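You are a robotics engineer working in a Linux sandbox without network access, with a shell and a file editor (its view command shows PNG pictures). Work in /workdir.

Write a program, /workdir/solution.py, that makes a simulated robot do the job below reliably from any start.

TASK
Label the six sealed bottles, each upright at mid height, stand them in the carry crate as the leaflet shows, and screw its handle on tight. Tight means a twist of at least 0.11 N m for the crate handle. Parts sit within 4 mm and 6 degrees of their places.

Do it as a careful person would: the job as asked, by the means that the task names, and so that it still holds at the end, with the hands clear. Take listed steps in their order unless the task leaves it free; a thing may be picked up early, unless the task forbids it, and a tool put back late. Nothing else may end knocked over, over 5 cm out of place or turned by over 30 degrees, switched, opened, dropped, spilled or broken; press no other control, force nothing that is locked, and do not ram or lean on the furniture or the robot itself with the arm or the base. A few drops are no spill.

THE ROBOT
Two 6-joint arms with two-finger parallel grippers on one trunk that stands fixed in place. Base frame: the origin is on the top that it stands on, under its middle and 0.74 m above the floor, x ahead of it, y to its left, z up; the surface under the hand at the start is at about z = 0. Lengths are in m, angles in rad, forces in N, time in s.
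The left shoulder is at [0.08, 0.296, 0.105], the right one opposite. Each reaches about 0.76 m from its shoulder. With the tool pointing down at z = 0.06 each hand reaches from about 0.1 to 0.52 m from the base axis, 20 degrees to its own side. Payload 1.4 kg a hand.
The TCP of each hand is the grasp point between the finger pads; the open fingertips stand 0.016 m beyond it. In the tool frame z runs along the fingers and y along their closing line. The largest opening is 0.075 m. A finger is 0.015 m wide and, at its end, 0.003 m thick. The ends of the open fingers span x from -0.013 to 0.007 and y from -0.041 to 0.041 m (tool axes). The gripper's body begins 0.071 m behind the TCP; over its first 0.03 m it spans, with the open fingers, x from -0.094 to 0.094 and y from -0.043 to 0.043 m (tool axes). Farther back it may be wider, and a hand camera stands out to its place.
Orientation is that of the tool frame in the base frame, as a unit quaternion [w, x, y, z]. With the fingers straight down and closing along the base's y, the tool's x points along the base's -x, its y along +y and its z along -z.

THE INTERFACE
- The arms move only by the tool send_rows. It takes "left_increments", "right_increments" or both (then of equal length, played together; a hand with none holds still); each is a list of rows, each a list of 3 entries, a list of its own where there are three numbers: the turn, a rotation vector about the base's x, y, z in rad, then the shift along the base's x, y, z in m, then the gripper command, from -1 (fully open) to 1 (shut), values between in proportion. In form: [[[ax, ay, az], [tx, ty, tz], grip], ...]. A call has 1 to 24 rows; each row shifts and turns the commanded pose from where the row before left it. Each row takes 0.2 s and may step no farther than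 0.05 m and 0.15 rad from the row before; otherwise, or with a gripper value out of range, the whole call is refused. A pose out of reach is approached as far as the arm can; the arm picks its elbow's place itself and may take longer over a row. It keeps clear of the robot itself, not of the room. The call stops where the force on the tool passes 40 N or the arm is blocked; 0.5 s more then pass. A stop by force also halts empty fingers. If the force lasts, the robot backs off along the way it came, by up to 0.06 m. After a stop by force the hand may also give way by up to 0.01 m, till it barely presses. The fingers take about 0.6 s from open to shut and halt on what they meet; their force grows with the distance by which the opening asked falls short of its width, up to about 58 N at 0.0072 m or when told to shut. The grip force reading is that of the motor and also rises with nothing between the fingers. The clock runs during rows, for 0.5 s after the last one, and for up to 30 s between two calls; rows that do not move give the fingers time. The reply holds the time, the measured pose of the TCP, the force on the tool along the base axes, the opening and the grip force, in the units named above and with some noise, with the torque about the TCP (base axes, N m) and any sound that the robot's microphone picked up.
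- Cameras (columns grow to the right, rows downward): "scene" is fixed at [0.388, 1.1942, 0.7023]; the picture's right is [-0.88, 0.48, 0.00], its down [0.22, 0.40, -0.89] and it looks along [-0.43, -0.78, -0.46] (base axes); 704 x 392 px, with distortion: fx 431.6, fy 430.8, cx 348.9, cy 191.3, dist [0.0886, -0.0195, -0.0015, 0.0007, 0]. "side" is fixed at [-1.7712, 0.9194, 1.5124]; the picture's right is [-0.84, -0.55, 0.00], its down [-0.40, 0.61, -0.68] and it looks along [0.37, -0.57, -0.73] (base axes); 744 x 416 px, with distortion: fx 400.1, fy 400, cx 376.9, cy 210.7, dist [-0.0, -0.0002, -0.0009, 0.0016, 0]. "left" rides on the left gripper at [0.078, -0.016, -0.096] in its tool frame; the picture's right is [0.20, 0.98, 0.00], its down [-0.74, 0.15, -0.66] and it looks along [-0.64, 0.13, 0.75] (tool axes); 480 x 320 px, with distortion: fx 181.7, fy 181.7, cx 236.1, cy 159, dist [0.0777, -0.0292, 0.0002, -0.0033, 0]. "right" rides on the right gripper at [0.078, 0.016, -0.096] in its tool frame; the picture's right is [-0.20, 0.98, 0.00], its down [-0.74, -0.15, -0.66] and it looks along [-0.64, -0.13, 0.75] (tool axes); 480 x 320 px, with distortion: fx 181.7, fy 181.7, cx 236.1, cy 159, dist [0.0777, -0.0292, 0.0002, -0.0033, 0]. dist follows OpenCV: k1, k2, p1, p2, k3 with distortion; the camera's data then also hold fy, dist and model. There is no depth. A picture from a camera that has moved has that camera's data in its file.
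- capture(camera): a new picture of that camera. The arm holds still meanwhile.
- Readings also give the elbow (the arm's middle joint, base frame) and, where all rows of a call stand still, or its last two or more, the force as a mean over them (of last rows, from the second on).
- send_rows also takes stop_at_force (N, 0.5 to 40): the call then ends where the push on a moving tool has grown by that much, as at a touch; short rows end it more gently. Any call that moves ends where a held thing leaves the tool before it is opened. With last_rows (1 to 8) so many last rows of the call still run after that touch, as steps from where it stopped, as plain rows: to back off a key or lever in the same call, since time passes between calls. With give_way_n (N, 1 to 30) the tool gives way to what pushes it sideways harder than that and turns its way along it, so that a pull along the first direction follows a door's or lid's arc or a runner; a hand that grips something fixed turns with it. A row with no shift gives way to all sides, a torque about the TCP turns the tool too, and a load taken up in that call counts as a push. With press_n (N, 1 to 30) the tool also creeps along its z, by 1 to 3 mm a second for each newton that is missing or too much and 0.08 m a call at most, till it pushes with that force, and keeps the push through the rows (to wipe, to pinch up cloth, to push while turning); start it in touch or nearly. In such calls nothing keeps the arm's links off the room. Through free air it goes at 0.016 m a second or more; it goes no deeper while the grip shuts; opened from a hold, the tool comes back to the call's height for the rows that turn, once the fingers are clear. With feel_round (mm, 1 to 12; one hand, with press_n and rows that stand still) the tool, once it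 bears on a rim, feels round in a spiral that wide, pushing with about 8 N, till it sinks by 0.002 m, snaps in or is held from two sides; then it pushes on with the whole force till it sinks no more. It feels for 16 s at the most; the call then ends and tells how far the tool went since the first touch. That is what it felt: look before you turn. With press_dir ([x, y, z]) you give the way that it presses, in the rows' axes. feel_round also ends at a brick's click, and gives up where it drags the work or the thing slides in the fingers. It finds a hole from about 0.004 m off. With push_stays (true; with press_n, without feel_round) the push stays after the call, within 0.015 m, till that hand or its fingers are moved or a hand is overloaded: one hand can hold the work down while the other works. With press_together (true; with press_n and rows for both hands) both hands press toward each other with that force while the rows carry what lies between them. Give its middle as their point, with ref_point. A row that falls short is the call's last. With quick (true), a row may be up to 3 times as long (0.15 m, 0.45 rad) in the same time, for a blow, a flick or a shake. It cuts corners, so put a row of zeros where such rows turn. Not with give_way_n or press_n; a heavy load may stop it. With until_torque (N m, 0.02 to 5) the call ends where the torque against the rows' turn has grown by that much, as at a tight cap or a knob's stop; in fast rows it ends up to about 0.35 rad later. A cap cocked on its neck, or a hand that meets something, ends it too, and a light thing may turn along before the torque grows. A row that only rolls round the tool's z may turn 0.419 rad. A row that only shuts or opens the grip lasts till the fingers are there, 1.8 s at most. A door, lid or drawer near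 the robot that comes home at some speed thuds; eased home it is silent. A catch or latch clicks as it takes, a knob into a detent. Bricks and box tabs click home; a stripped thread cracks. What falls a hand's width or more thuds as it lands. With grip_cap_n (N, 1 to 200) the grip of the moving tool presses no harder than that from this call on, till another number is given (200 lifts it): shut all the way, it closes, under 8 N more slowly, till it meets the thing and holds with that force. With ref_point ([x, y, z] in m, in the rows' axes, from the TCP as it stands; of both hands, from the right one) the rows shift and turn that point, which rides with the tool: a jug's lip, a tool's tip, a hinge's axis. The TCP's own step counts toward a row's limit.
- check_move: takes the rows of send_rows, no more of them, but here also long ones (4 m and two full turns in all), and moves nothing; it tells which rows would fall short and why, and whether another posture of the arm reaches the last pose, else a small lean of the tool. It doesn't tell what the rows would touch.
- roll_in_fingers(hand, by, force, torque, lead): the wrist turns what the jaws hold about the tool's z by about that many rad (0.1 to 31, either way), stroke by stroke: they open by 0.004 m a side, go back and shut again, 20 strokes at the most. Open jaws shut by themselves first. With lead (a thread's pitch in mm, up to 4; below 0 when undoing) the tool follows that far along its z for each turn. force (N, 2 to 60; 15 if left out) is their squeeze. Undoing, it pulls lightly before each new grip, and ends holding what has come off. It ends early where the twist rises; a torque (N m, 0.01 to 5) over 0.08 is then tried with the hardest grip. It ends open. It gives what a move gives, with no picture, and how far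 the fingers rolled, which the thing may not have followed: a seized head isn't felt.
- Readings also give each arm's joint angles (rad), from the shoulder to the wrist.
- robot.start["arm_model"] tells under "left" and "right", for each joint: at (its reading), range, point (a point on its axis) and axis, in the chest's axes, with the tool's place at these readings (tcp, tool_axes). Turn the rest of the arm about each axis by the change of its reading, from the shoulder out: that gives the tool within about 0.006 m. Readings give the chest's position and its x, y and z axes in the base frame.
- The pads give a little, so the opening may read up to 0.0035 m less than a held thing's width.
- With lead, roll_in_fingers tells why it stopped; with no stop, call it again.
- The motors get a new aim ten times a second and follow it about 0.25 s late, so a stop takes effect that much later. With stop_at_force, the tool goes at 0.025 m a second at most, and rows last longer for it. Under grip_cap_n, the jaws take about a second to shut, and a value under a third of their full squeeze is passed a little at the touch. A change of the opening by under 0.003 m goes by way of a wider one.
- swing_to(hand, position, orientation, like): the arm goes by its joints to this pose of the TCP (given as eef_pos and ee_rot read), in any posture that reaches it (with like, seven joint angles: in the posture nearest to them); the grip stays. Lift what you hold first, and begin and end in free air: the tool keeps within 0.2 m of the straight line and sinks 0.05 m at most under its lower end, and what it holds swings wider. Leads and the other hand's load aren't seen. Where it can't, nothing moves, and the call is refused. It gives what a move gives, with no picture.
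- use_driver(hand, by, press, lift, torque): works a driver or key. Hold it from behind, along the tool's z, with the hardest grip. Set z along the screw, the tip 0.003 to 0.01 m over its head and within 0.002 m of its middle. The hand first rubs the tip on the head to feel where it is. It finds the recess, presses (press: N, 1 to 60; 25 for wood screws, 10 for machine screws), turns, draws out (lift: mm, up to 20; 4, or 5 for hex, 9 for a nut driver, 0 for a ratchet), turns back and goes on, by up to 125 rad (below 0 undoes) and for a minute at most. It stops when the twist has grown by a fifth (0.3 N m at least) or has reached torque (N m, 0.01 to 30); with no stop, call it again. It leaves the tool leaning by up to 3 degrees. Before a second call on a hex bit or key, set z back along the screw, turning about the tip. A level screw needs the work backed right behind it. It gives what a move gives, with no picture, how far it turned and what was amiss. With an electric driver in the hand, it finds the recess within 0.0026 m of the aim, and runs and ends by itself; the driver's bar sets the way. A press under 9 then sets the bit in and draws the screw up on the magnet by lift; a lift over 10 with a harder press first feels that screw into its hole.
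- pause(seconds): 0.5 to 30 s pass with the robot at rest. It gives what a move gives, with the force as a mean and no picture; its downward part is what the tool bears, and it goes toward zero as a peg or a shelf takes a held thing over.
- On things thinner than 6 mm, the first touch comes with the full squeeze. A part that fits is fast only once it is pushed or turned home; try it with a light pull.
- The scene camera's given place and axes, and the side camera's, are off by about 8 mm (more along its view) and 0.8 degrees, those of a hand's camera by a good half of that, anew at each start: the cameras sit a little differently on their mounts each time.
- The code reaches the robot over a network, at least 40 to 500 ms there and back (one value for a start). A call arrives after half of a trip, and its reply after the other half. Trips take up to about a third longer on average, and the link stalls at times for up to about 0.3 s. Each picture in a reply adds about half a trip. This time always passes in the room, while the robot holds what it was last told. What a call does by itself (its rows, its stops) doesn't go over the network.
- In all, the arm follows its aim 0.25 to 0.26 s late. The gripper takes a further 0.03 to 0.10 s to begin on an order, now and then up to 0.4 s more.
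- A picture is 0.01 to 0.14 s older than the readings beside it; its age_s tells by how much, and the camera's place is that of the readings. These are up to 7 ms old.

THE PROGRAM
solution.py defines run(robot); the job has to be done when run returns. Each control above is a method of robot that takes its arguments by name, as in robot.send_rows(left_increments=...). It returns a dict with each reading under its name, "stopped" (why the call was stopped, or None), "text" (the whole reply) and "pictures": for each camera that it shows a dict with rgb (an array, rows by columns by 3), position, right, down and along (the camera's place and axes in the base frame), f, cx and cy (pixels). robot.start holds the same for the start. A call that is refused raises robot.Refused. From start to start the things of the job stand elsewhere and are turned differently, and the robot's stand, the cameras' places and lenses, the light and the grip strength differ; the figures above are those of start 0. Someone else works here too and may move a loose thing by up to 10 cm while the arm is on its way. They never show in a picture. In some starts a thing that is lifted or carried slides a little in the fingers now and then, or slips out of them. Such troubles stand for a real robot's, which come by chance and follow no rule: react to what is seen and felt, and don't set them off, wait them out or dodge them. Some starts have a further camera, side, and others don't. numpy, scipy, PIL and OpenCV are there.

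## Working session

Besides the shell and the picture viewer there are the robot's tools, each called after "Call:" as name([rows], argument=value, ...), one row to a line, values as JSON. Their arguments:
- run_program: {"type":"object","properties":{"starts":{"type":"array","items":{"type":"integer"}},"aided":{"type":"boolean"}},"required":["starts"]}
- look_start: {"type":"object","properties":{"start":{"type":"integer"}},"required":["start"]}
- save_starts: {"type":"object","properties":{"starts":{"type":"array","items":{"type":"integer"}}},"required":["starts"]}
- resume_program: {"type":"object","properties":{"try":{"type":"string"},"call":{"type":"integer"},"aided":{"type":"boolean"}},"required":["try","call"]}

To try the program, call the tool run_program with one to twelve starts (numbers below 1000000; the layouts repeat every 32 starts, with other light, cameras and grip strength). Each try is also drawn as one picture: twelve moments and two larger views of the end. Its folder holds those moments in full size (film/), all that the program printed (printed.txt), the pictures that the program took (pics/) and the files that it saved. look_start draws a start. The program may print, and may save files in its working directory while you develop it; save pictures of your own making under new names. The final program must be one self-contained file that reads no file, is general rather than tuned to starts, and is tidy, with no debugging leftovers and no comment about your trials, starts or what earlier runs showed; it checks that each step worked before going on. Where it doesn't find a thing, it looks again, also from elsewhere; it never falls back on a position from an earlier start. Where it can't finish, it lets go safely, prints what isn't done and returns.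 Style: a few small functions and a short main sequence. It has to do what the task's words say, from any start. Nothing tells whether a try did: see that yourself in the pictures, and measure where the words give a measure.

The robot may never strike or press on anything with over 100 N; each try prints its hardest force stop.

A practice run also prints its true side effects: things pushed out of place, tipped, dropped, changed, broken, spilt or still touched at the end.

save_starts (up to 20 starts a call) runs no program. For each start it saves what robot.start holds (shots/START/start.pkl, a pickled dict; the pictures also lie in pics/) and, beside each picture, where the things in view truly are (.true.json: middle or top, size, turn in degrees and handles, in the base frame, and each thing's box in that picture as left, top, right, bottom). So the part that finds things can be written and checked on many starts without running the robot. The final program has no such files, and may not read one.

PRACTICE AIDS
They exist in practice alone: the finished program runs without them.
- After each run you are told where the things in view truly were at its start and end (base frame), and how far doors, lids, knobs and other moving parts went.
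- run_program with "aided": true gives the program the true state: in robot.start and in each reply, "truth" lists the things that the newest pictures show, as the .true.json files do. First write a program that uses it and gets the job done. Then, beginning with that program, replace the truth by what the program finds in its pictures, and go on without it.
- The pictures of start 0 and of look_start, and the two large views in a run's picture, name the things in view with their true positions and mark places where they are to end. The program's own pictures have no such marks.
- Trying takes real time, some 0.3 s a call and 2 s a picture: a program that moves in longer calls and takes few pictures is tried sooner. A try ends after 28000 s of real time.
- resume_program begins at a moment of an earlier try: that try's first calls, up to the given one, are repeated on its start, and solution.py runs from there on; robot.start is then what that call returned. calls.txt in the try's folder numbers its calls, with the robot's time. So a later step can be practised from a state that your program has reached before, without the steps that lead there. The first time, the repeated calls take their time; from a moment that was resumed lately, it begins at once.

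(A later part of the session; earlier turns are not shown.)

```bash
cd /workdir; cat src/d_*.py src/e_*.py
```

```text
# ------------------------------------------------------------------ search

HUES = ("white", "dark", "wood", "red", "amber", "green", "table")
CELL = 0.004
GRID = np.array([-0.2, -0.4]) + CELL * np.stack(np.meshgrid(np.arange(240), np.arange(340)), -1)
ABOVE = np.array([0, 1e-6, 5.0])
HALF_TURN, FULL_TURN = np.arange(0, 180, 5) * DEG, np.arange(0, 360, 6) * DEG


def hue_maps(image):
    """Per pixel, how much it has of each of the HUES."""
    h, s, v = np.moveaxis(cv2.cvtColor(image, cv2.COLOR_RGB2HSV), -1, 0)
    table = (abs(h - 208) < 20) & (s > 0.14) & (v > 75)
    maps = [(s < 0.13) & (v > 115),
            np.clip((150 - v) / 85, 0, 1) * (s < 0.35) * ~table,
            (abs(h - 29) < 11) & (abs(s - 0.4) < 0.2) & (v > 70),
            (abs(h - 184) > 166) & (s > 0.42) & (v > 70),
            (0.6 * (abs(h - 46) < 22) * np.clip((s - 0.1) / 0.15, 0, 1) + 0.4 * (abs(h - 48) < 15) * (s > 0.42)) * (v > 55),
            (abs(h - 120) < 35) * np.clip((s - 0.12) / 0.16, 0, 1) * (v > 35),
            table]
    return {name: m.astype(np.float32) for name, m in zip(HUES, maps)}


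def share(view, hue, points, others=()):
    """How much of what a view shows of some points has a hue."""
    seen = sample(view.hues[hue], view.project(points))[view.shows(points, others)]
    return seen.sum() / (len(seen) + 3)


class Overhead:
    """What the views agree on in level planes, as maps seen from above."""

    def __init__(self, views):
        self.views, self.levels = views, {}

    def level(self, z):
        """Mean over the views of each hue, and of the edges as doubled angles."""
        if z not in self.levels:
            total, count = 0, 0.7
            points = np.dstack([GRID + CELL / 2, np.full(GRID.shape[:2], z)])[::2, ::2]
            for view in self.views:
                at = cv2.resize(view.project(points).astype(np.float32), None, fx=2, fy=2)
                flat, clear, *colours = (cv2.remap(image, at, None, cv2.INTER_LINEAR)
                                         for image in (view.smooth, view.clear, *view.hues.values()))
                edge = ((cv2.Sobel(flat, -1, 1, 0) + 1j * cv2.Sobel(flat, -1, 0, 1)) ** 2).mean(2)
                edge /= abs(edge) + 4000
                total, count = total + (clear > 0.9) * np.array(colours + [edge.real, edge.imag]), count + (clear > 0.9)
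            self.levels[z] = dict(zip(HUES + ("cos", "sin"), (total / count).astype(np.float32)))
        return self.levels[z]

    def spread(self, layer, z, points, weights=1.0):
        """Map of the weighted mean of a layer over points that are placed at each cell."""
        cells = (points[:, :2] / CELL).round().astype(int)
        half = abs(cells).max() + 1
        kernel = np.zeros((2 * half + 1,) * 2, np.float32)
        np.add.at(kernel, (cells[:, 1] + half, cells[:, 0] + half), weights / len(points))
        return cv2.filter2D(self.level(z)[layer], -1, kernel, borderType=cv2.BORDER_CONSTANT)

    def hue(self, name, z, x=(0, 0), y=(0, 0), yaw=0.0):
        """Map of how much of a rectangle has a hue."""
        return np.clip(self.spread(name, z, apply(turn(2, yaw), patch(x, y))), 0, 1)

    def filled(self, name, z, *rectangle):
        """The same, but the bare table showing there counts heavily against it."""
        return self.hue(name, z, *rectangle) * (1 - self.hue("table", z, *rectangle)) ** 3

    def outline(self, edges, z, yaw):
        """Map of how well a model's level edges near the height z fit."""
        edges = carried(turn(2, yaw), edges[(abs(edges[:, 2] - z) < 0.0075) & (abs(edges[:, 5]) < 0.7)])
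        doubled = -unit(edges[:, 3:5]).dot([1, 1j]) ** 2
        return np.maximum(self.spread("cos", z, edges, doubled.real) + self.spread("sin", z, edges, doubled.imag), 0)


def peaks(top, score_at, yaws, count, near=None, far=0.67):
    """The best poses of a score map over all yaws: on the table, and no two close together."""
    maps = np.array([score_at(yaw) for yaw in yaws])
    best, found = maps.max(0) * np.minimum(top.hue("table", 0.006, (-100, 100), (-100, 100)), 0.15), []
    best *= np.linalg.norm(GRID - BASE, axis=2) < far
    if near is not None:
        best *= np.linalg.norm(GRID - near[:2], axis=2) < 0.16
    for _ in range(count):
        i, j = np.unravel_index(best.argmax(), best.shape)
        found.append(on_table(*GRID[i, j], yaws[maps[:, i, j].argmax()]))
        best[np.linalg.norm(GRID - GRID[i, j], axis=2) < 0.035] = -1
    return found


def crate_guesses(top, near=None):
    edges = CRATE.edges(ABOVE)
    return peaks(top, lambda yaw: top.outline(edges, 0.045, yaw) * (0.2 + top.hue("white", 0.03, (-80, 80), (-60, 60), yaw)),
                 HALF_TURN, 2, near)


def rack_guesses(top, near=None):
    edges = RACK.edges(ABOVE)
    edges = edges[(abs(edges[:, 0]) > 0.055) | (abs(edges[:, 1]) > 0.085)]
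    return peaks(top, lambda yaw: top.outline(edges, 0.006, yaw)
                 * (0.05 + top.hue("dark", 0.006, (-56, 56), (-84, 84), yaw))
                 * (1 - top.hue("table", 0.006, (-56, 56), (-84, 84), yaw))
                 * np.prod([0.1 + top.hue("white", 0.045, x, (-72, 72), yaw) for x in ((-45, -21), (21, 45))], 0),
                 HALF_TURN, 3, near)


def cradle_guesses(top, near=None):
    edges = CRADLE.edges(ABOVE)
    return peaks(top, lambda yaw: (top.outline(edges, 0.006, yaw) + top.outline(edges, 0.03, yaw))
                 * top.hue("wood", 0.006, (-70, 70), (-32, 32), yaw), FULL_TURN, 2, near)


def handle_guesses(top, near=None):
    shaft = top.hue("red", 0.06) * top.hue("red", 0.09) * (0.2 + top.hue("wood", 0.03, (-8, 8), (-8, 8)))
    return peaks(top, lambda yaw: shaft * top.hue("red", 0.152, (-26, 26), (-4, 4), yaw), HALF_TURN, 2, near)


def standing_guesses(top, colour):
    body = sum(top.filled(colour, z, (-8, 8), (-8, 8)) for z in (0.03, 0.06, 0.09)) / 3
    return peaks(top, lambda _: body * (0.1 + top.filled("dark", 0.148, (-8, 8), (-8, 8))), [0.0], 12)


def lying_guesses(top, colour):
    found = peaks(top, lambda yaw: top.filled(colour, 0.03, (-68, 28), (-16, 16), yaw)
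                  * top.filled("dark", 0.03, (60, 76), (-8, 8), yaw), FULL_TURN[::2], 4, far=0.55)
    return [pose @ shift(-0.0785, 0, 0.028) @ turn(1, np.pi / 2) for pose in found]


def unhidden(view, things):
    """Mask of the pixels that show neither the gripper nor one of the bottles."""
    mask = view.clear.copy()
    for bottle in things:
        for rings in ([ring(0.026, 0), ring(0.026, 0.12), ring(0.016, 0.135)], [ring(0.018, 0.135), ring(0.018, 0.158)]):
            points = apply(view.back @ bottle.pose, np.vstack(rings)[:, :3])
            if points[:, 2].min() > 0.01:
                cv2.fillConvexPoly(mask, cv2.convexHull(view.pixels(points).round().astype(np.int32)), 0)
    return mask


def bottle_evidence(views, masks, colour, poses):
    """For each pose, how well a bottle there accounts for the colours in the masks, from -1 to 1.

    A cap's top may shine, so its side that faces the camera is looked at as well.
    """
    body = MM * np.array([[[0, y, z] for z in range(15, 106, 15) for y in (-17, 0, 17)]])
    cap = MM * np.array([[[x, y, z] for y in (-11, 0, 11)] for x, z in ((12, 145), (0, 150))])
    total, count, up = np.zeros((2, len(poses))), np.full((2, len(poses)), 0.7), poses[:, :3, 2]
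    for view, mask in zip(views, masks):
        aside = np.cross(up, unit(view.eye - poses[:, :3, 3] - 0.06 * up))
        axes = np.stack([np.cross(unit(aside), up), unit(aside), up], 1)
        for k, (points, hue, weight) in enumerate([(body, colour, (aside ** 2).sum(1)), (cap, "dark", 1.0)]):
            at = view.project(poses[:, None, None, :3, 3] + points @ axes[:, None])
            free = sample(mask, at).min(1)
            fit = (1.5 * sample(view.hues[hue], at) - 0.5 - 1.5 * sample(view.hues["table"], at)).max(1)
            total[k] += weight * (free * fit).mean(1)
            count[k] += weight * free.mean(1)
    return (total / count).min(0) * 0.3 + [0.4, 0.3] @ (total / count)


def best_nearby(views, masks, bottle):
    """The bottle moved to where the colours speak for it most, and how much they do."""
    lying = not bottle.upright
    moves = (np.array(list(np.ndindex(5, 5, 3 if lying else 1))) - [2, 2, lying]) * [0.004, 0.004, 0.08]
    poses = np.array([about(bottle.middle, on_table(*m)) @ bottle.pose for m in moves])
    scores = bottle_evidence(views, masks, bottle.colour, poses) - 0.1 * lying
    return scores.max(), Thing(BOTTLE, poses[scores.argmax()], bottle.colour)


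def find_bottles(top, known):
    """Bottles besides the known ones, up to three of a colour, standing or lying; each explains its pixels away."""
    found = list(known)
    options = [Thing(BOTTLE, pose, colour) for colour in ("amber", "green")
               for pose in standing_guesses(top, colour) + lying_guesses(top, colour)]
    while True:
        masks = [unhidden(view, found) for view in top.views]
        options = [b for b in options if sum(f.colour == b.colour for f in found) < 3
                   and all(f.distance(apply(b.pose, np.outer(np.arange(0.02, 0.15, 0.01), [0, 0, 1]))).min() > 0.01 for f in found)]
        rated = sorted((best_nearby(top.views, masks, b) for b in options), key=lambda pair: -pair[0])
        if not rated or rated[0][0] < 0.15:
            return found[len(known):]
        found.append(rated[0][1])
        options = [b for score, b in rated if score > -0.4]
# ---------------------------------------------------------------- planning

ARM_BALLS = [np.array([[0, 0, z, 42] for z in (60, 120, 180, 250)]) * MM,
             np.array([[0, 0, 0, 45]] + [[-60, 0, z, 34] for z in (20, 70, 120, 170, 220)]) * MM,
             np.array([[0, 0, 0, 40], [-55, 0, 74, 40], [0, 0, 74, 37]]) * MM]
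PALM_BALLS = np.array([[-44, 0, -100, 33], [-44, 0, -135, 33], [86, -17, -104, 18]]
                      + [[x, y, -78, 17] for x in (-80, -55, -30, -5) for y in (-32, 0, 32)]
                      + [[x, -12, -115, 11] for x in (0, 20, 40, 60)]) * MM
FINGER_BALLS = np.array([[4, 2, 14, 2], [-6, 2, 12, 2], [3, 3, 4, 3], [-11, 3, 2, 3], [2, 4, -9, 4], [-19, 4, -9, 4],
                         [0, 7, -24, 7], [-30, 6, -24, 6], [-2, 10, -40, 10], [-25, 10, -40, 10], [-48, 8, -42, 8],
                         [-4, 13, -56, 13], [-35, 13, -58, 13], [-75, 12, -60, 12]]) * MM
LOAD_BALLS = {BOTTLE: np.vstack([[[0, 0, z, 26] for z in (26, 45, 65, 85, 103)], np.c_[ring(19, 6, 8)[:, :3], [7] * 8]]) * MM,
              HANDLE: np.array([[0, 0, z, 8] for z in range(6, 140, 16)] + [[22, 0, 147, 10], [-22, 0, 147, 10]]) * MM,
              LABEL: np.array([[0, -16, -4, 6], [0, 16, -4, 6]]) * MM}
TRUNK = Thing(Shape([cylinder(55, (0, 900))]), np.eye(4))
PEDESTAL = Thing(Shape([cylinder(55, (0, 150)), slab(38, 102, (0, 6))]), shift(*BASE))
SKYLINE = 0.18
HIGHWAY = ik(tool_pose(polar(0, 0.28, 0.34), 0, 42 * DEG))
SPARE = 0.06
AMPLE = 0.014


def hand_balls(gap, load=None):
    """Balls (x, y, z, radius in tool axes) that cover the hand and what it holds."""
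    balls = [PALM_BALLS] + [(FINGER_BALLS + [0, gap / 2, 0, 0]) * [1, s, 1, 1] for s in SIGNS]
    if load is not None:
        balls.append(np.c_[apply(load.pose, LOAD_BALLS[load.shape][:, :3]), LOAD_BALLS[load.shape][:, 3]])
    return np.vstack(balls)


def clearances(arm, postures, balls, things):
    """Per posture, the room round arm and hand, and the hand's height over the table."""
    sets = ARM_BALLS + [balls]
    centres = [s[:, :3] @ np.swapaxes(T[:, :3, :3], 1, 2) + T[:, None, :3, 3]
               for s, T in zip(sets, arm.frames(postures))]
    points, radii = np.concatenate(centres, 1), np.vstack(sets)[:, 3]
    hand, low, high = centres[-1], points.min((0, 1)) - 0.16, points.max((0, 1)) + 0.16
    room = [(t.distance(points) - radii).min(1) for t in [TRUNK] + things
            if t is TRUNK or ((low < t.place) & (t.place < high))[:2].all()]
    room.append((PEDESTAL.distance(hand) - balls[:, 3]).min(1))
    room.append((np.linalg.norm(hand[:, :, None] - centres[0][:, None], axis=3) - balls[:, 3:] - 0.036).min((1, 2)))
    return np.min(room, 0), (hand[..., 2] - balls[:, 3]).min(1)


def between(a, b, step=0.04):
    return np.linspace(a, b, int(abs(b - a).max() / step) + 2)


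def straight(A, B, step=0.01):
    """Poses along a straight move from A to B, without A."""
    move, swing = step_between(A, B)
    n = int(max(np.linalg.norm(move) / step, np.linalg.norm(swing) / (10 * step))) + 1
    return [about(A[:3, 3], twist(t * np.r_[move, swing])) @ A for t in np.arange(1, n + 1) / n]


def leant(T, angle, point=None):
    """A pose swung about a point, so that whatever hangs down moves away from the arm's base."""
    point = T[:3, 3] if point is None else point
    return about(point, turn(2, bearing(point)) @ turn(1, -angle) @ turn(2, -bearing(point))) @ T


def room_for(arm, legs, things):
    """The least room round legs of (poses, opening, load); below zero if one is out of reach."""
    if not all(arm.reaches(*poses) for poses, _, _ in legs):
        return -1.0
    return min(clearances(arm, [arm.joints(T) for T in poses], hand_balls(gap, load), things)[0].min()
               for poses, gap, load in legs)


def choose(arm, plans, things, least=0.004):
    """The first plan with ample room, else the roomiest that has the least room, else None."""
    best = None
    for plan in plans:
        plan.room = min(room_for(arm, plan.legs, things), AMPLE)
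        if plan.room > least:
            best, least = plan, plan.room
            if least == AMPLE:
                break
    return best


def way_up(arm, start, is_free):
    """Postures from start to the height at which the arm can swing round; a random tree finds the gaps."""
    rng, paths = np.random.default_rng(0), [[start]]
    for attempt in range(500):
        path = paths[-1]
        top = HIGHWAY - arm.offsets + [min(path[-1][0], 70 * DEG), 0, 0, 0, 0, 0]
        if is_free(path[-1], top):
            return path + [top]
        paths.sort(key=lambda path: arm.tool(path[-1])[2, 3])
        for _ in range(4):
            path = paths[int(len(paths) * rng.random() ** 0.5)] if attempt > 20 else [start]
            T = shift(*rng.normal(0, 0.025, 2), rng.uniform(0, 0.05)) @ arm.tool(path[-1])
            T = about(T[:3, 3], turn(2, rng.normal(0, 0.15))) @ T
            vias = (arm.joints(leant(T, angle)) for angle in np.arange(rng.uniform(-0.1, 0.15), 0.4, 0.04))
            via = next((q for q in vias if joint_room(q) > SPARE), None)
            if via is not None and is_free(path[-1], via):
                paths.append(path + [via])
                break
    return None


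def route(arm, goal, things):
    """Joint waypoints to a goal that keep clear, and high over the table where they can."""
    start, load = arm.aim, arm.load
    ends, balls = np.array([start, goal]), hand_balls(arm.gap, load)
    hangs = load is not None and load.shape is BOTTLE and load.pose[2, 2] < -0.4
    end_room = np.min(clearances(arm, ends, balls, things), 0)

    def is_free(a, b, floor=0.0):
        postures = between(a, b)
        room, height = clearances(arm, postures, balls, things)
        wanted = np.minimum(margin, (end_room - 0.002 + 0.04 * abs(postures[:, None] - ends).max(2)).min(1))
        upright = not hangs or (arm.tool(postures) @ load.pose)[:, 2, 2].min() > 0.68
        return upright and (np.minimum(room, height) >= wanted).all() and height.min() > floor

    for margin in (0.022, 0.013, 0.006):
        if is_free(start, goal, SKYLINE * (np.linalg.norm(step_between(*fk(ends))[0]) > 0.12)):
            return [goal]
        out, back = way_up(arm, start, is_free), way_up(arm, goal, is_free)
        if out and back:
            path, short = out + back[::-1], [0]
            while short[-1] < len(path) - 1:
                here = short[-1]
                short.append(next(k for k in range(len(path) - 1, here, -1) if k == here + 1 or is_free(
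                    path[here], path[k], SKYLINE * (here < len(out) <= k))))
            return [path[k] for k in short[1:]]
    raise Setback("no free way")


# --------------------------------------------------------------------- arm

OPEN = 0.075
SHIVER = np.array([12, 28, -30, 22, 18, 16]) * 0.001


class Arm:
    """One arm. Postures are joint readings; poses are true ones once offsets and base hold its errors."""

    def __init__(self, robot, hand):
        self.robot, self.hand, self.side = robot, hand, SIDE[hand]
        self.offsets, self.base, self.mount, self.load = np.zeros(6), np.eye(4), MOUNT, None
        self.read(robot.start)
        self.aim, self.jaws = self.q, 1 - 2 * min(self.gap, OPEN) / OPEN

    def read(self, reply):
        w, x, y, z = reply[self.hand + "_ee_rot"]
        T = shift(*reply[self.hand + "_eef_pos"]) @ twist(np.r_[0, 0, 0, Rotation.from_quat([x, y, z, w]).as_rotvec()])
        self.q, self.gap = ik(T, self.side), reply[self.hand + "_finger_gap"]
        self.grip_force = reply[self.hand + "_gripper_force"]

    def frames(self, postures):
        return [self.base @ T for T in link_frames(postures + self.offsets, self.side)]

    def tool(self, postures):
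        return self.frames(postures)[-1]

    @property
    def pose(self):
        return self.tool(self.q)

    @property
    def target(self):
        return self.tool(self.aim)

    def joints(self, T):
        return ik(inv(self.base) @ T, self.side) - self.offsets

    def reaches(self, *poses):
        return all(joint_room(self.joints(T)) > SPARE for T in poses)

    def eased(self, T, point=None, most=30 * DEG):
        """The pose, leant outward as little as the joints demand."""
        leaning = (leant(T, angle, point) for angle in np.arange(0, most + 1e-6, 2 * DEG))
        return next((P for P in leaning if joint_room(self.joints(P)) > 1.3 * SPARE), leant(T, most, point))

    def play(self, postures, **options):
        """Send one row per posture. Gives the reason if the robot stopped short."""
        postures = np.array(postures)
        if joint_room(postures).min() < min(0.005, joint_room(self.aim)):
            raise Setback("out of reach")
        for k in range(0, len(postures), 24):
            part = np.vstack([self.aim, postures[k:k + 24]])
            poses = fk(part, self.side)
            rows = [[swing.tolist(), move.tolist(), self.jaws] for move, swing in map(step_between, poses, poses[1:])]
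            try:
                reply = self.robot.send_rows(**{self.hand + "_increments": rows}, **options)
            except self.robot.Refused as refusal:
                raise Setback(f"a move was refused: {refusal}")
            self.read(reply)
            self.aim = part[-1]
            if reply["stopped"] or "out of reach" in reply["text"]:
                self.aim = self.q
                return reply["stopped"] or "out of reach"
        return None

    def spaced(self, waypoints, step=0.04):
        """Postures along joint waypoints, close enough together for one row each."""
        postures, a = [], self.aim
        for b in waypoints:
            poses = fk(np.linspace(a, b, 9), self.side)
            size = max(max(np.linalg.norm(move) / step, np.linalg.norm(swing) / min(0.135, 8 * step))
                       for move, swing in map(step_between, poses, poses[1:]))
            postures += list(np.linspace(a, b, int(8 * size) + 2)[1:])
            a = b
        return postures

    def follow(self, waypoints, step=0.04):
        stopped = self.play(self.spaced(waypoints, step))
        if stopped:
            raise Setback(stopped)

    def glide(self, *poses, step=0.02):
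        """Move in straight lines through poses."""
        legs = zip((self.target,) + poses, poses)
        self.follow([self.joints(T) for A, B in legs for T in straight(A, B, step)], 1.3 * step)

    def creep(self, T):
        """Glide to a pose close by, then take up the lag that friction leaves."""
        self.glide(T, step=0.005)
        self.play([self.aim + np.clip(self.aim - self.q, -0.02, 0.02)] * 2)

    def travel(self, T, things):
        if joint_room(self.joints(T)) < 0.01:
            raise Setback("out of reach")
        self.follow(route(self, self.joints(T), things))

    def settle(self, T, within=0.0012, tries=3):
        """Come to rest exactly at a nearby pose; a dying shiver undoes the joints' friction."""
        q = self.joints(T)
        for _ in range(tries):
            lead = [self.joints(P) for P in straight(self.target, T, 0.015)]
            stopped = self.play(lead + [q + SHIVER * (1 - k / 10) * (-1) ** k for k in range(11)])
            if stopped:
                raise Setback(stopped)
            miss = np.linalg.norm(step_between(self.pose, T)[0])
            if miss > 0.025:
                raise Setback("something is in the way")
            self.aim = self.q
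            if miss < within and abs(self.q - q).max() < 0.01:
                break

    def open(self, gap):
        self.jaws, self.load = 1 - 2 * min(gap / OPEN, 1), None
        self.play([self.aim] * 2)

    def squeeze(self, force):
        self.jaws = 1.0
        self.play([self.aim], grip_cap_n=force)

    def take(self, load, width, force, way, step=0.008):
        """Shut the fingers, check that they hold something of that width, and lift it along a way."""
        load.way, load.gap, load.first = [self.target, *way], self.gap, load.pose
        self.squeeze(force)
        self.play([self.aim] * 3)
        if abs(self.gap - width) > 0.004:
            raise Setback("the grip missed")
        self.load, load.width = load, self.gap
        self.glide(*way, step=step)

    def look(self):
        view = View(self.robot.capture(camera=self.hand)["pictures"][self.hand], self.gap)
        view.place(self.tool(view.q), self.mount)
        return view

    def rise(self, height):
        """Lift the hand straight up, leaning it outward as the arm's joints demand."""
        T = self.target
        frame = shift(*T[:3, 3]) @ turn(2, heading(T[:2, 3] - BASE * [1, self.side]))
        self.follow([self.joints(shift(z=t * (height - T[2, 3])) @ frame @ turn(1, -t * 32 * DEG) @ inv(frame) @ T)
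                     for t in np.arange(1, 7) / 6])
```

```bash
cd /workdir; cat src/f_*.py src/g_*.py
```

```text
# ------------------------------------------------------------------ survey

OUTLOOKS = ([(a, 0.17, 32, 70) for a in (-65, -40, -10, 20, 50, 80)]
            + [(a, 0.17, 32, 0) for a in (75, 50, 25, -5, -35, -60)]
            + [(a, 0.17, 32, -70) for a in (-65, -35, -5, 25, 50)] + [(a, 0.27, 24, -95) for a in (-30, -60)])


class Table:
    """What the robot knows of the things on the table. A labelled bottle's x axis goes through its label."""

    def __init__(self):
        self.crate = self.rack = self.cradle = self.handle = self.stand = self.bare = self.bench = None
        self.bottles, self.slots, self.mounted, self.stalls = [], list(SLOTS), False, 0

    @property
    def tight(self):
        """Two strokes in a row on the handle have stalled."""
        return self.stalls >= 2

    def things(self, *without):
        things = [t for t in [self.crate, self.rack, self.cradle, self.handle, self.stand] + self.bottles
                  if t is not None and t not in without]
        return things + [Thing(LABEL, self.rack.pose @ slot) for slot in self.slots if self.rack in things]

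    def cell_of(self, bottle):
        misses = [np.linalg.norm((self.crate.pose @ cell)[:2, 3] - bottle.middle[:2]) for cell in CELLS]
        return int(np.argmin(misses)) if bottle.upright and min(misses) < 0.025 else None

    def loose(self):
        return [b for b in self.bottles if self.cell_of(b) is None]

    def crated(self):
        """The bottles in the crate, each with its cell."""
        return {b: CELLS[self.cell_of(b)] for b in self.bottles if self.cell_of(b) is not None}

    def cradled(self, bottle):
        return not bottle.upright and np.linalg.norm((bottle.middle - self.cradle.point(0.02))[:2]) < 0.035


def park_right_arm(robot):
    arm = Arm(robot, "right")
    arm.rise(0.24)
    arm.follow([arm.joints(shift(0, -2 * BASE[1]) @ tool_pose(polar(-30 * DEG, 0.22, 0.32), -30 * DEG, 42 * DEG))])


def look_round(arm, things, skew):
    """Pictures of the whole table from above the bottles."""
    views = []
    for angle, radius, pitch, roll in OUTLOOKS:
        angle = (angle + skew) * DEG
        arm.travel(arm.eased(tool_pose(polar(angle, radius, 0.24), angle, pitch * DEG, roll * DEG)), things)
        if not views:
            arm.open(OPEN)
        views.append(arm.look())
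    return views


def best_pose(view, thing, parts, poses, odds, others):
    """The number of the pose that a picture supports best; a bottle's colours count as well."""
    support = edge_support(view, parts, poses, others)
    if thing.shape is BOTTLE:
        support += 0.15 * (1 + bottle_evidence([view], [view.clear], thing.colour, poses))
    return np.argmax(support * odds)


def fit_thing(views, thing, others, parts=None):
    """The small move that brings a thing onto its image, and the share of its edges that are there."""
    parts, start = parts or [(thing.shape, np.eye(4))], np.zeros(6)
    if len(views) == 1:
        moves = lattice((-20, 20, 2), (-20, 20, 2), (-12, 12, 3))
        poses = np.tile(thing.pose, (len(moves), 1, 1))
        poses[:, :3, 3] += moves * MM
        start[:3] = MM * moves[best_pose(views[0], thing, parts, poses, 1 - ((moves / [63, 63, 35]) ** 2).sum(1), others)]
    spin = 1e-5 if thing.shape is BOTTLE and thing.upright else 0.08
    pose, hits = fit_edges(views, parts, lambda x: about(thing.middle, twist(x)) @ thing.pose, start,
                           [0.01, 0.01, 0.0015, 0.008, 0.008, spin], (4, 3, 2, 2, 1.5, 1.5), others)
    return pose @ inv(thing.pose), hits


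def level_part(move, point):
    """The part of a move that keeps a thing flat on the table."""
    return about(point, on_table(*(apply(move, point) - point)[:2], heading(move[:3, 0])))


def find_thing(top, shape, guesses, before, others, contents=(), height=0.0):
    """Fit a shape at each guessed pose, and at the one it had before; the best one counts."""
    poses = [pose @ shift(z=height) for pose in guesses(top, None if before is None else before.place)]
    if before is not None and shape is CRATE:
        poses = [pose if pose[:3, 0] @ before.pose[:3, 0] > 0 else pose @ turn(2, np.pi) for pose in poses]
    rated = []
    for k, pose in enumerate(poses if before is None else [before.pose] + poses):
        thing = Thing(shape, pose)
        move, hits = fit_thing(top.views, thing, others, [(shape, np.eye(4)), *contents])
        thing.pose = level_part(move, thing.middle) @ pose
        rated.append((hits * (1.2 if k == 0 else 1), thing))
    return max(rated, key=lambda pair: pair[0])[1]


def find_label(views, bottle, others, move=np.eye(4)):
    """Turn a bottle's x axis to its label. Gives the label's height on it, or None if none is in view."""
    spins, heights = np.meshgrid(np.arange(0, 360, 2) * DEG, np.arange(25, 126) * MM)
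    outward = np.c_[np.cos(spins).ravel(), np.sin(spins).ravel(), np.zeros(spins.size)]
    points = apply(move @ bottle.pose, 0.0252 * outward + np.outer(heights, [0, 0, 1]))
    outward, total, count = outward @ (move @ bottle.pose)[:3, :3].T, 0.0, 0.3
    for view in views:
        _, saturation, value = cv2.cvtColor(sample(view.smooth, view.project(points))[None], cv2.COLOR_RGB2HSV)[0].T
        seen = view.shows(points, others) * np.clip(5 * (unit(view.eye - points) * outward).sum(1) - 1, 0, 1)
        total, count = total + seen * np.clip(np.minimum((0.2 - saturation) / 0.08, (value - 50) / 30), -1, 1), count + seen
    unrolled = np.tile((total / count).reshape(spins.shape).astype(np.float32), 3)
    paper, margin = (cv2.blur(unrolled, size)[:, 180:360] for size in ((49, 41), (59, 51)))
    score = paper - 0.75 * margin
    best = np.clip(score - 0.96 * score.max(), 0, None)
    if score.max() < 0.25:
        return None
    bottle.pose, bottle.spin_known = bottle.pose @ turn(2, np.angle((best * np.exp(1j * spins)).sum())), True
    return (best * heights).sum() / best.sum()


def recognise(bottles, before):
    """Carry over what was known of the bottles to those seen now, nearest pairs first."""
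    pairs = sorted(((np.linalg.norm(new.middle - old.middle), i, j) for i, new in enumerate(bottles)
                    for j, old in enumerate(before) if new.colour == old.colour))
    while pairs:
        distance, i, j = pairs[0]
        new, old = bottles[i], before[j]
        new.labelled = old.labelled
        if old.spin_known and distance < 0.015 and new.pose[:3, 2] @ old.pose[:3, 2] > 0.9:
            new.pose, new.spin_known = shift(*(new.middle - old.middle)[:2]) @ old.pose, True
        pairs = [p for p in pairs if p[1] != i and p[2] != j]


def find_all(views, table):
    """Find everything in the views. Bottles that were in the crate stay there, wherever it is."""
    top, cells = Overhead(views), table.crated()
    table.crate = find_thing(top, CRATE, crate_guesses, table.crate, [], [(BOTTLE, cell) for cell in cells.values()])
    for bottle, cell in cells.items():
        bottle.pose = table.crate.pose @ cell
    loose = find_bottles(top, list(cells))
    if len(loose) + len(cells) < 6:
        raise Setback("a bottle is out of sight")
    recognise(loose, [b for b in table.bottles if b not in cells])
    table.bottles = bottles = loose + list(cells)
    table.cradle = find_thing(top, CRADLE, cradle_guesses, table.cradle, bottles)
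    table.rack = find_thing(top, RACK, rack_guesses, table.rack, bottles)
    if table.rack.pose[0, 0] > 0:
        table.rack.pose = table.rack.pose @ turn(2, np.pi)
    white = [top.hue("white", 0.045, (-8, 8), (-8, 8))[np.unravel_index(
        np.linalg.norm(GRID - (table.rack.pose @ slot)[:2, 3], axis=2).argmin(), GRID.shape[:2])] for slot in SLOTS]
    table.slots = [SLOTS[k] for k in np.argsort(white)[sum(b.labelled for b in bottles):]]
    if table.mounted:
        bar = patch((-26, 26), (-4, 4)) + [0, 0, 0.147]
        table.handle.pose = max((on_table(*table.crate.place[:2], yaw) @ shift(z=table.handle.place[2]) for yaw in HALF_TURN),
                                key=lambda pose: sum(share(view, "red", apply(pose, bar)) for view in views))
    else:
        table.handle = find_thing(top, HANDLE, handle_guesses, table.handle, bottles, height=0.01)
        table.stand = Thing(STAND, on_table(*table.handle.place[:2]))
    for bottle in loose:
        if not bottle.upright:
            bottle.pose[2, 3] = 0.043 if table.cradled(bottle) else 0.025
        move, _ = fit_thing(views, bottle, table.things(bottle))
        bottle.pose = level_part(move, bottle.middle) @ bottle.pose
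        if bottle.labelled:
            find_label(views, bottle, table.things(bottle))
    bare = top.level(0.0)["table"] > 0.2
    for bottle in bottles:
        bare |= bottle.distance(np.dstack([GRID, np.full(bare.shape, 0.025)])) < 0.02
    table.bare = cv2.distanceTransform(cv2.medianBlur(bare.astype(np.uint8), 5), cv2.DIST_L2, 5) * CELL


def survey(arm, table, skew):
    """Look at the whole table and find everything anew."""
    views = look_round(arm, table.things(), skew)
    arm.offsets, arm.mount = calibrate(views)
    arm.base = base_error(arm.offsets)
    find_all(views, table)


def in_hand(arm, view):
    """What the hand holds, in the base frame."""
    return [] if arm.load is None else [Thing(arm.load.shape, view.tool @ arm.load.pose)]


def locate(arm, view, thing, others, parts=None):
    """Find a thing near its place in a close picture. Gives the move that brings planned poses along."""
    others = others + in_hand(arm, view)
    move, hits = fit_thing([view], thing, others, parts)
    if hits < 0.3 or share(view, "table", apply(move @ thing.pose, thing.shape.bulk[0].core()), others) > 0.35:
        raise Setback("a thing is not where it was")
    thing.pose = level_part(move, thing.middle) @ thing.pose
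    return move


def check_load(arm, view):
    """Measure how the held thing sits in the fingers; it may have slid, or swung about their closing line.

    Gives the move, in tool axes, that makes up for it.
    """
    load, before = arm.load, arm.load.pose
    shape, start, spans = load.shape, np.zeros(6), (8, 5, 3, 2, 1.5)
    if shape is BOTTLE:
        facing_eye = turn(2, heading(apply(inv(view.tool @ before), view.eye)))
        shape = Shape(shape.solids, shape.bulk, [carried(facing_eye, CLOSE_EDGES)], shape.soft)
    parts = [(shape, np.eye(4))]
    if shape is not LABEL:
        slips = lattice((-12, 14, 2), (-6, 24, 2), (-15, 15, 1.5))
        moves = np.insert(slips, [1, 2, 3], 0, 1) * [MM, 0, MM, 0, DEG, 0]
        poses = view.tool @ np.array([twist(move) for move in moves]) @ before
        start = moves[best_pose(view, load.thing, parts, poses, 1 - ((slips / [40, 70, 40]) ** 2).sum(1), [])]
        spans = spans[2:]
    pose, _ = fit_edges([view], parts, lambda x: view.tool @ twist(start + x) @ before, np.zeros(6),
                        [0.002, 0.0005, 0.0015, 0.008, 0.04, 1e-5], spans)
    load.pose = inv(view.tool) @ pose
    return before @ inv(load.pose)
# ----------------------------------------------------------------- bottles

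WIDE, BODY_GAP, LOOSE, CAP_GAP = 0.066, 0.0485, 0.046, 0.032
FIRM, LIGHT = 60, 10
HANG = 11 * DEG
ASIDE = np.array([0, 20, -20, 40, -40, 60, -60, 80, -80, 100, -100]) * DEG


def as_load(thing, grip, pose=None):
    """A thing as the tool will hold it: its pose in tool axes."""
    return Plan(thing=thing, shape=thing.shape, pose=inv(grip) @ (thing.pose if pose is None else pose))


def pick_plan(arm, bottle, grip, pitch=None):
    """The way to a standing bottle's cap and up with it; backward, it sets a bottle down."""
    ready, lifted, load = arm.eased(grip @ shift(z=-0.045)), arm.eased(shift(z=0.02) @ grip), as_load(bottle, grip)
    return Plan(act=pick_up, bottle=bottle, ready=ready, grip=grip, lifted=lifted, load=load, pitch=pitch,
                legs=[([ready, grip], WIDE, None), ([lifted], CAP_GAP, load)])


def pick_plans(arm, bottle, pitches, turns=ASIDE):
    cap = bottle.point(z=CAP_HEIGHT)
    return (pick_plan(arm, bottle, tool_pose(cap, bearing(cap) + aside, pitch * DEG), pitch)
            for pitch in pitches for aside in turns)


def go_to(arm, table, pose, gap=None, *without):
    """Travel to a pose and take a picture there. The fingers take their opening on the way."""
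    if gap is not None:
        arm.jaws, arm.gap = 1 - 2 * gap / OPEN, max(gap, arm.gap)
    arm.travel(pose, table.things(*without))
    return arm.look()


def pick_up(arm, table, plan):
    bottle = plan.bottle
    view = go_to(arm, table, plan.ready, WIDE)
    move = locate(arm, view, bottle, table.things(bottle))
    arm.settle(move @ plan.grip)
    arm.take(plan.load, CAP_GAP, FIRM, [arm.eased(move @ plan.lifted)])


def arc(bottom, yaw, angle):
    """Where the cap is when a bottle leans by an angle toward yaw."""
    return bottom + CAP_HEIGHT * np.array([np.sin(angle) * np.cos(yaw), np.sin(angle) * np.sin(yaw), np.cos(angle)])


def raise_plan(arm, bottle, way, first, last):
    """Lift a lying bottle by its cap, so that it swings down between the fingers.

    The hand faces the way the cap points (1) or against it (-1); its pitch goes from first to last.
    """
    yaw = heading(bottle.pose[:3, 2])
    facing_yaw = yaw if way > 0 else yaw + np.pi
    grip = tool_pose(bottle.point(z=CAP_HEIGHT) + [0, 0, 0.001], facing_yaw, first)
    path = [arm.eased(tool_pose(arc(bottle.place, yaw, angle * DEG) + [0, 0, up], facing_yaw, pitch))
            for angle, up, pitch in zip((78, 66, 54, 42, 38, 38), (0.005,) * 4 + (0.02, 0.04), np.linspace(first, last, 6))]
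    hanging = about(bottle.point(z=CAP_HEIGHT), turn(2, yaw) @ turn(1, HANG - np.pi / 2) @ turn(2, -yaw)) @ bottle.pose
    load = as_load(bottle, tool_pose(bottle.point(z=CAP_HEIGHT), facing_yaw, last), hanging)
    ready = arm.eased(shift(z=0.055) @ grip)
    return Plan(act=raise_up, bottle=bottle, ready=ready, grip=grip, path=path, load=load,
                legs=[([ready, grip], LOOSE + 0.008, None), (path, CAP_GAP, None), (path[-1:], CAP_GAP, load)])


def raise_plans(arm, bottle):
    options = [(1, 10, 5), (1, 10, 10), (1, 0, 5), (1, 20, 15), (1, 0, -2), (1, 25, 25), (1, -10, -5),
               (-1, 22, 26), (-1, 32, 32), (-1, 15, 20)]
    return (raise_plan(arm, bottle, way, first * DEG, last * DEG) for way, first, last in options)


def raise_up(arm, table, plan):
    bottle = plan.bottle
    view = go_to(arm, table, plan.ready, LOOSE + 0.008)
    move = locate(arm, view, bottle, table.things(bottle, table.cradle))
    arm.settle(move @ plan.grip)
    arm.take(plan.load, CAP_GAP, LIGHT, [arm.eased(level_part(move, bottle.middle) @ T) for T in plan.path], 0.01)
    arm.squeeze(FIRM)


def lying_in(cradle):
    return Thing(BOTTLE, cradle.pose @ shift(-0.063, 0, 0.043) @ turn(1, np.pi / 2))


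def carry_plan(arm, bottle, cradle, way, pitch):
    """Take a lying bottle round its body and lay it in the cradle as it is."""
    grip, place = (tool_pose(b.point(z=height) + [0, 0, 0.002], heading(way * b.pose[:3, 2]), pitch)
                   for b, height in ((bottle, 0.062), (lying_in(cradle), 0.066)))
    ready, hover, load = arm.eased(shift(z=0.06) @ grip), arm.eased(shift(z=0.05) @ place), as_load(bottle, grip)
    return Plan(act=carry_to_cradle, bottle=bottle, ready=ready, grip=grip, hover=hover, place=place, load=load,
                legs=[([ready, grip], OPEN, None), ([ready, hover], BODY_GAP, load), ([place], 0.064, None)])


def carry_to_cradle(arm, table, plan):
    bottle = plan.bottle
    view = go_to(arm, table, plan.ready, OPEN)
    move = locate(arm, view, bottle, table.things(bottle))
    arm.settle(move @ plan.grip)
    arm.take(plan.load, BODY_GAP, 35, [move @ shift(z=0.012) @ plan.grip, move @ plan.ready])
    view = go_to(arm, table, plan.hover, None, bottle)
    move = locate(arm, view, table.cradle, table.things(bottle, table.cradle))
    arm.settle(move @ shift(z=0.012) @ plan.place, 0.002)
    arm.glide(move @ shift(z=-0.005) @ plan.place, step=0.004)
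    bottle.pose, bottle.spin_known = lying_in(table.cradle).pose, False
    arm.open(0.064)
    arm.glide(move @ plan.hover, step=0.012)


def free_spots(arm, table, bottle, avoid):
    """Places where a bottle can stand, the roomy ones out of the hand's way first."""
    spots = np.array([polar(angle, radius, 0) for radius in np.arange(0.18, 0.47, 0.02)
                      for angle in np.arange(-80 * DEG, 110 * DEG, 0.02 / radius)])
    room = np.min([np.minimum(t.distance(spots + [0, 0, 0.005]), t.distance(spots + [0, 0, 0.03]))
                   for t in table.things(bottle) + [TRUNK, PEDESTAL]], 0) - 0.025
    way = np.ones(len(spots))
    for poses, gap, load in avoid:
        for ball in all_balls(arm, poses, gap, load):
            if ball[2] - ball[3] < 0.17:
                way = np.minimum(way, np.linalg.norm(spots[:, :2] - ball[:2], axis=1) - ball[3] - 0.025)
    radius = np.linalg.norm(spots[:, :2] - BASE, axis=1)
    cost = (3 * np.maximum(0.04 - room, 0) + 3 * np.maximum(0.04 - way, 0) + np.maximum(abs(radius - 0.25) - 0.04, 0)
            + np.maximum(0.17 - np.linalg.norm(spots - table.crate.place, axis=1), 0) + 0.1 * np.minimum(room, 0.1))
    fits = (room > 0.018) & (way > 0.012) & (sample(table.bare, (spots[:, :2] - GRID[0, 0]) / CELL) > 0.04)
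    return spots[fits][np.argsort(cost[fits])]


def all_balls(arm, poses, gap, load):
    """The balls (x, y, z, radius) that cover arm and hand at some poses."""
    frames = arm.frames([arm.joints(T) for T in poses])
    return np.vstack([np.c_[apply(T, balls[:, :3]), balls[:, 3]]
                      for balls, link in zip(ARM_BALLS + [hand_balls(gap, load)], frames) for T in link])


def stand_plans(arm, table, bottle, avoid):
    """Ways to stand the held bottle on the table, turned so that it can be taken straight to the crate."""
    upright = inv(arm.load.pose)
    spots = free_spots(arm, table, bottle, avoid)
    for patient in (True, False):
        for spot in spots[:60] if patient else spots:
            def plan_for(aside):
                stood = Thing(BOTTLE, on_table(*spot[:2], bearing(spot) + aside - facing(upright)), bottle.colour)
                if bottle.spin_known:
                    regrip = wrap(grip_yaw(table, stood) - bearing(spot))
                    return max(abs(aside), abs(regrip)), stood, regrip
                return abs(aside - (ASIDE.max() if bottle.labelled else 0)), stood, 0.0

            for _, stood, regrip in sorted(map(plan_for, ASIDE), key=lambda p: p[0])[:3 if patient else None]:
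                plan = pick_plan(arm, stood, stood.pose @ upright)
                if patient:
                    plan.legs += next(pick_plans(arm, stood, [CRATE_PITCH], [np.clip(regrip, -1.6, 1.6)])).legs
                yield plan


def stand_down(arm, table, bottle, avoid=()):
    """Stand the held bottle on a free spot, out of the way of the legs to avoid."""
    others = table.things(bottle)
    plan = choose(arm, stand_plans(arm, table, bottle, avoid), others)
    if plan is None:
        raise Setback("no room to stand a bottle")
    check_load(arm, go_to(arm, table, plan.lifted, None, bottle))
    grip = arm.eased(plan.bottle.pose @ inv(arm.load.pose), plan.bottle.place, 8 * DEG)
    arm.settle(arm.eased(shift(z=0.008) @ grip), 0.003)
    arm.glide(shift(z=-0.005) @ grip, step=0.004)
    bottle.pose = plan.bottle.pose
    arm.open(WIDE)
    arm.glide(plan.ready, step=0.012)
    view = arm.look()
    move = locate(arm, view, bottle, others)
    if bottle.labelled:
        find_label([view], bottle, others, move @ inv(level_part(move, plan.bottle.middle)))
        if not bottle.spin_known:
            raise Setback("a label is out of sight")


def set_down_if_slid(arm, table, view):
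    """Measure the held bottle. If too little of its cap is left between the fingers, stand it down and tell so."""
    check_load(arm, view)
    slid = inv(arm.load.pose)[2, 3] > CAP_HEIGHT + 0.009
    if slid:
        stand_down(arm, table, arm.load.thing)
    return slid


def fetch_plans(arm, table, bottle):
    """All ways to take a bottle from where it is."""
    if bottle.upright:
        yield from pick_plans(arm, bottle, (20, 30, 40, 48, 55))
        return
    if not any(map(table.cradled, table.bottles)):
        yield from (carry_plan(arm, bottle, table.cradle, way, pitch * DEG) for way in SIGNS for pitch in (5, -5, 15, -12))
    yield from raise_plans(arm, bottle)


def move_bottle(arm, table, bottles, avoid=()):
    """Put one of some bottles somewhere else. Tells whether one could be got at."""
    for bottle in bottles:
        plan = choose(arm, fetch_plans(arm, table, bottle), table.things(bottle), 0.001)
        if plan:
            plan.act(arm, table, plan)
            if arm.load:
                stand_down(arm, table, bottle, avoid)
            return True
    return False


def clear_round(arm, table, bottle, avoid=()):
    """Move a bottle that is in the way of the hand that comes for another one. Tells whether it did."""
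    loose = [b for b in table.loose() if b is not bottle]
    plan = choose(arm, fetch_plans(arm, table, bottle), table.things(bottle, *loose), -0.008)
    in_way = [b for b in loose if room_for(arm, plan.legs, [b]) < AMPLE] if plan else []
    return bool(in_way) and move_bottle(arm, table, in_way, plan.legs + list(avoid))


def plan_with_room(arm, table, plans, without, avoid=()):
    """Choose a plan. If loose bottles are in the way of all good ones, move one aside instead and give None."""
    loose = [b for b in table.loose() if b not in without]
    fixed, plans = table.things(*without, *loose), list(plans)
    best = choose(arm, plans, fixed, -0.008)
    if best is None:
        raise Setback("a place is out of reach")
    plan = choose(arm, (p for p in plans if room_for(arm, p.legs, loose) > 0.008), fixed, best.room - 0.004)
    in_way = [b for b in loose if room_for(arm, best.legs, [b]) < AMPLE]
    return plan or (None if move_bottle(arm, table, in_way, best.legs + list(avoid)) else best)
```

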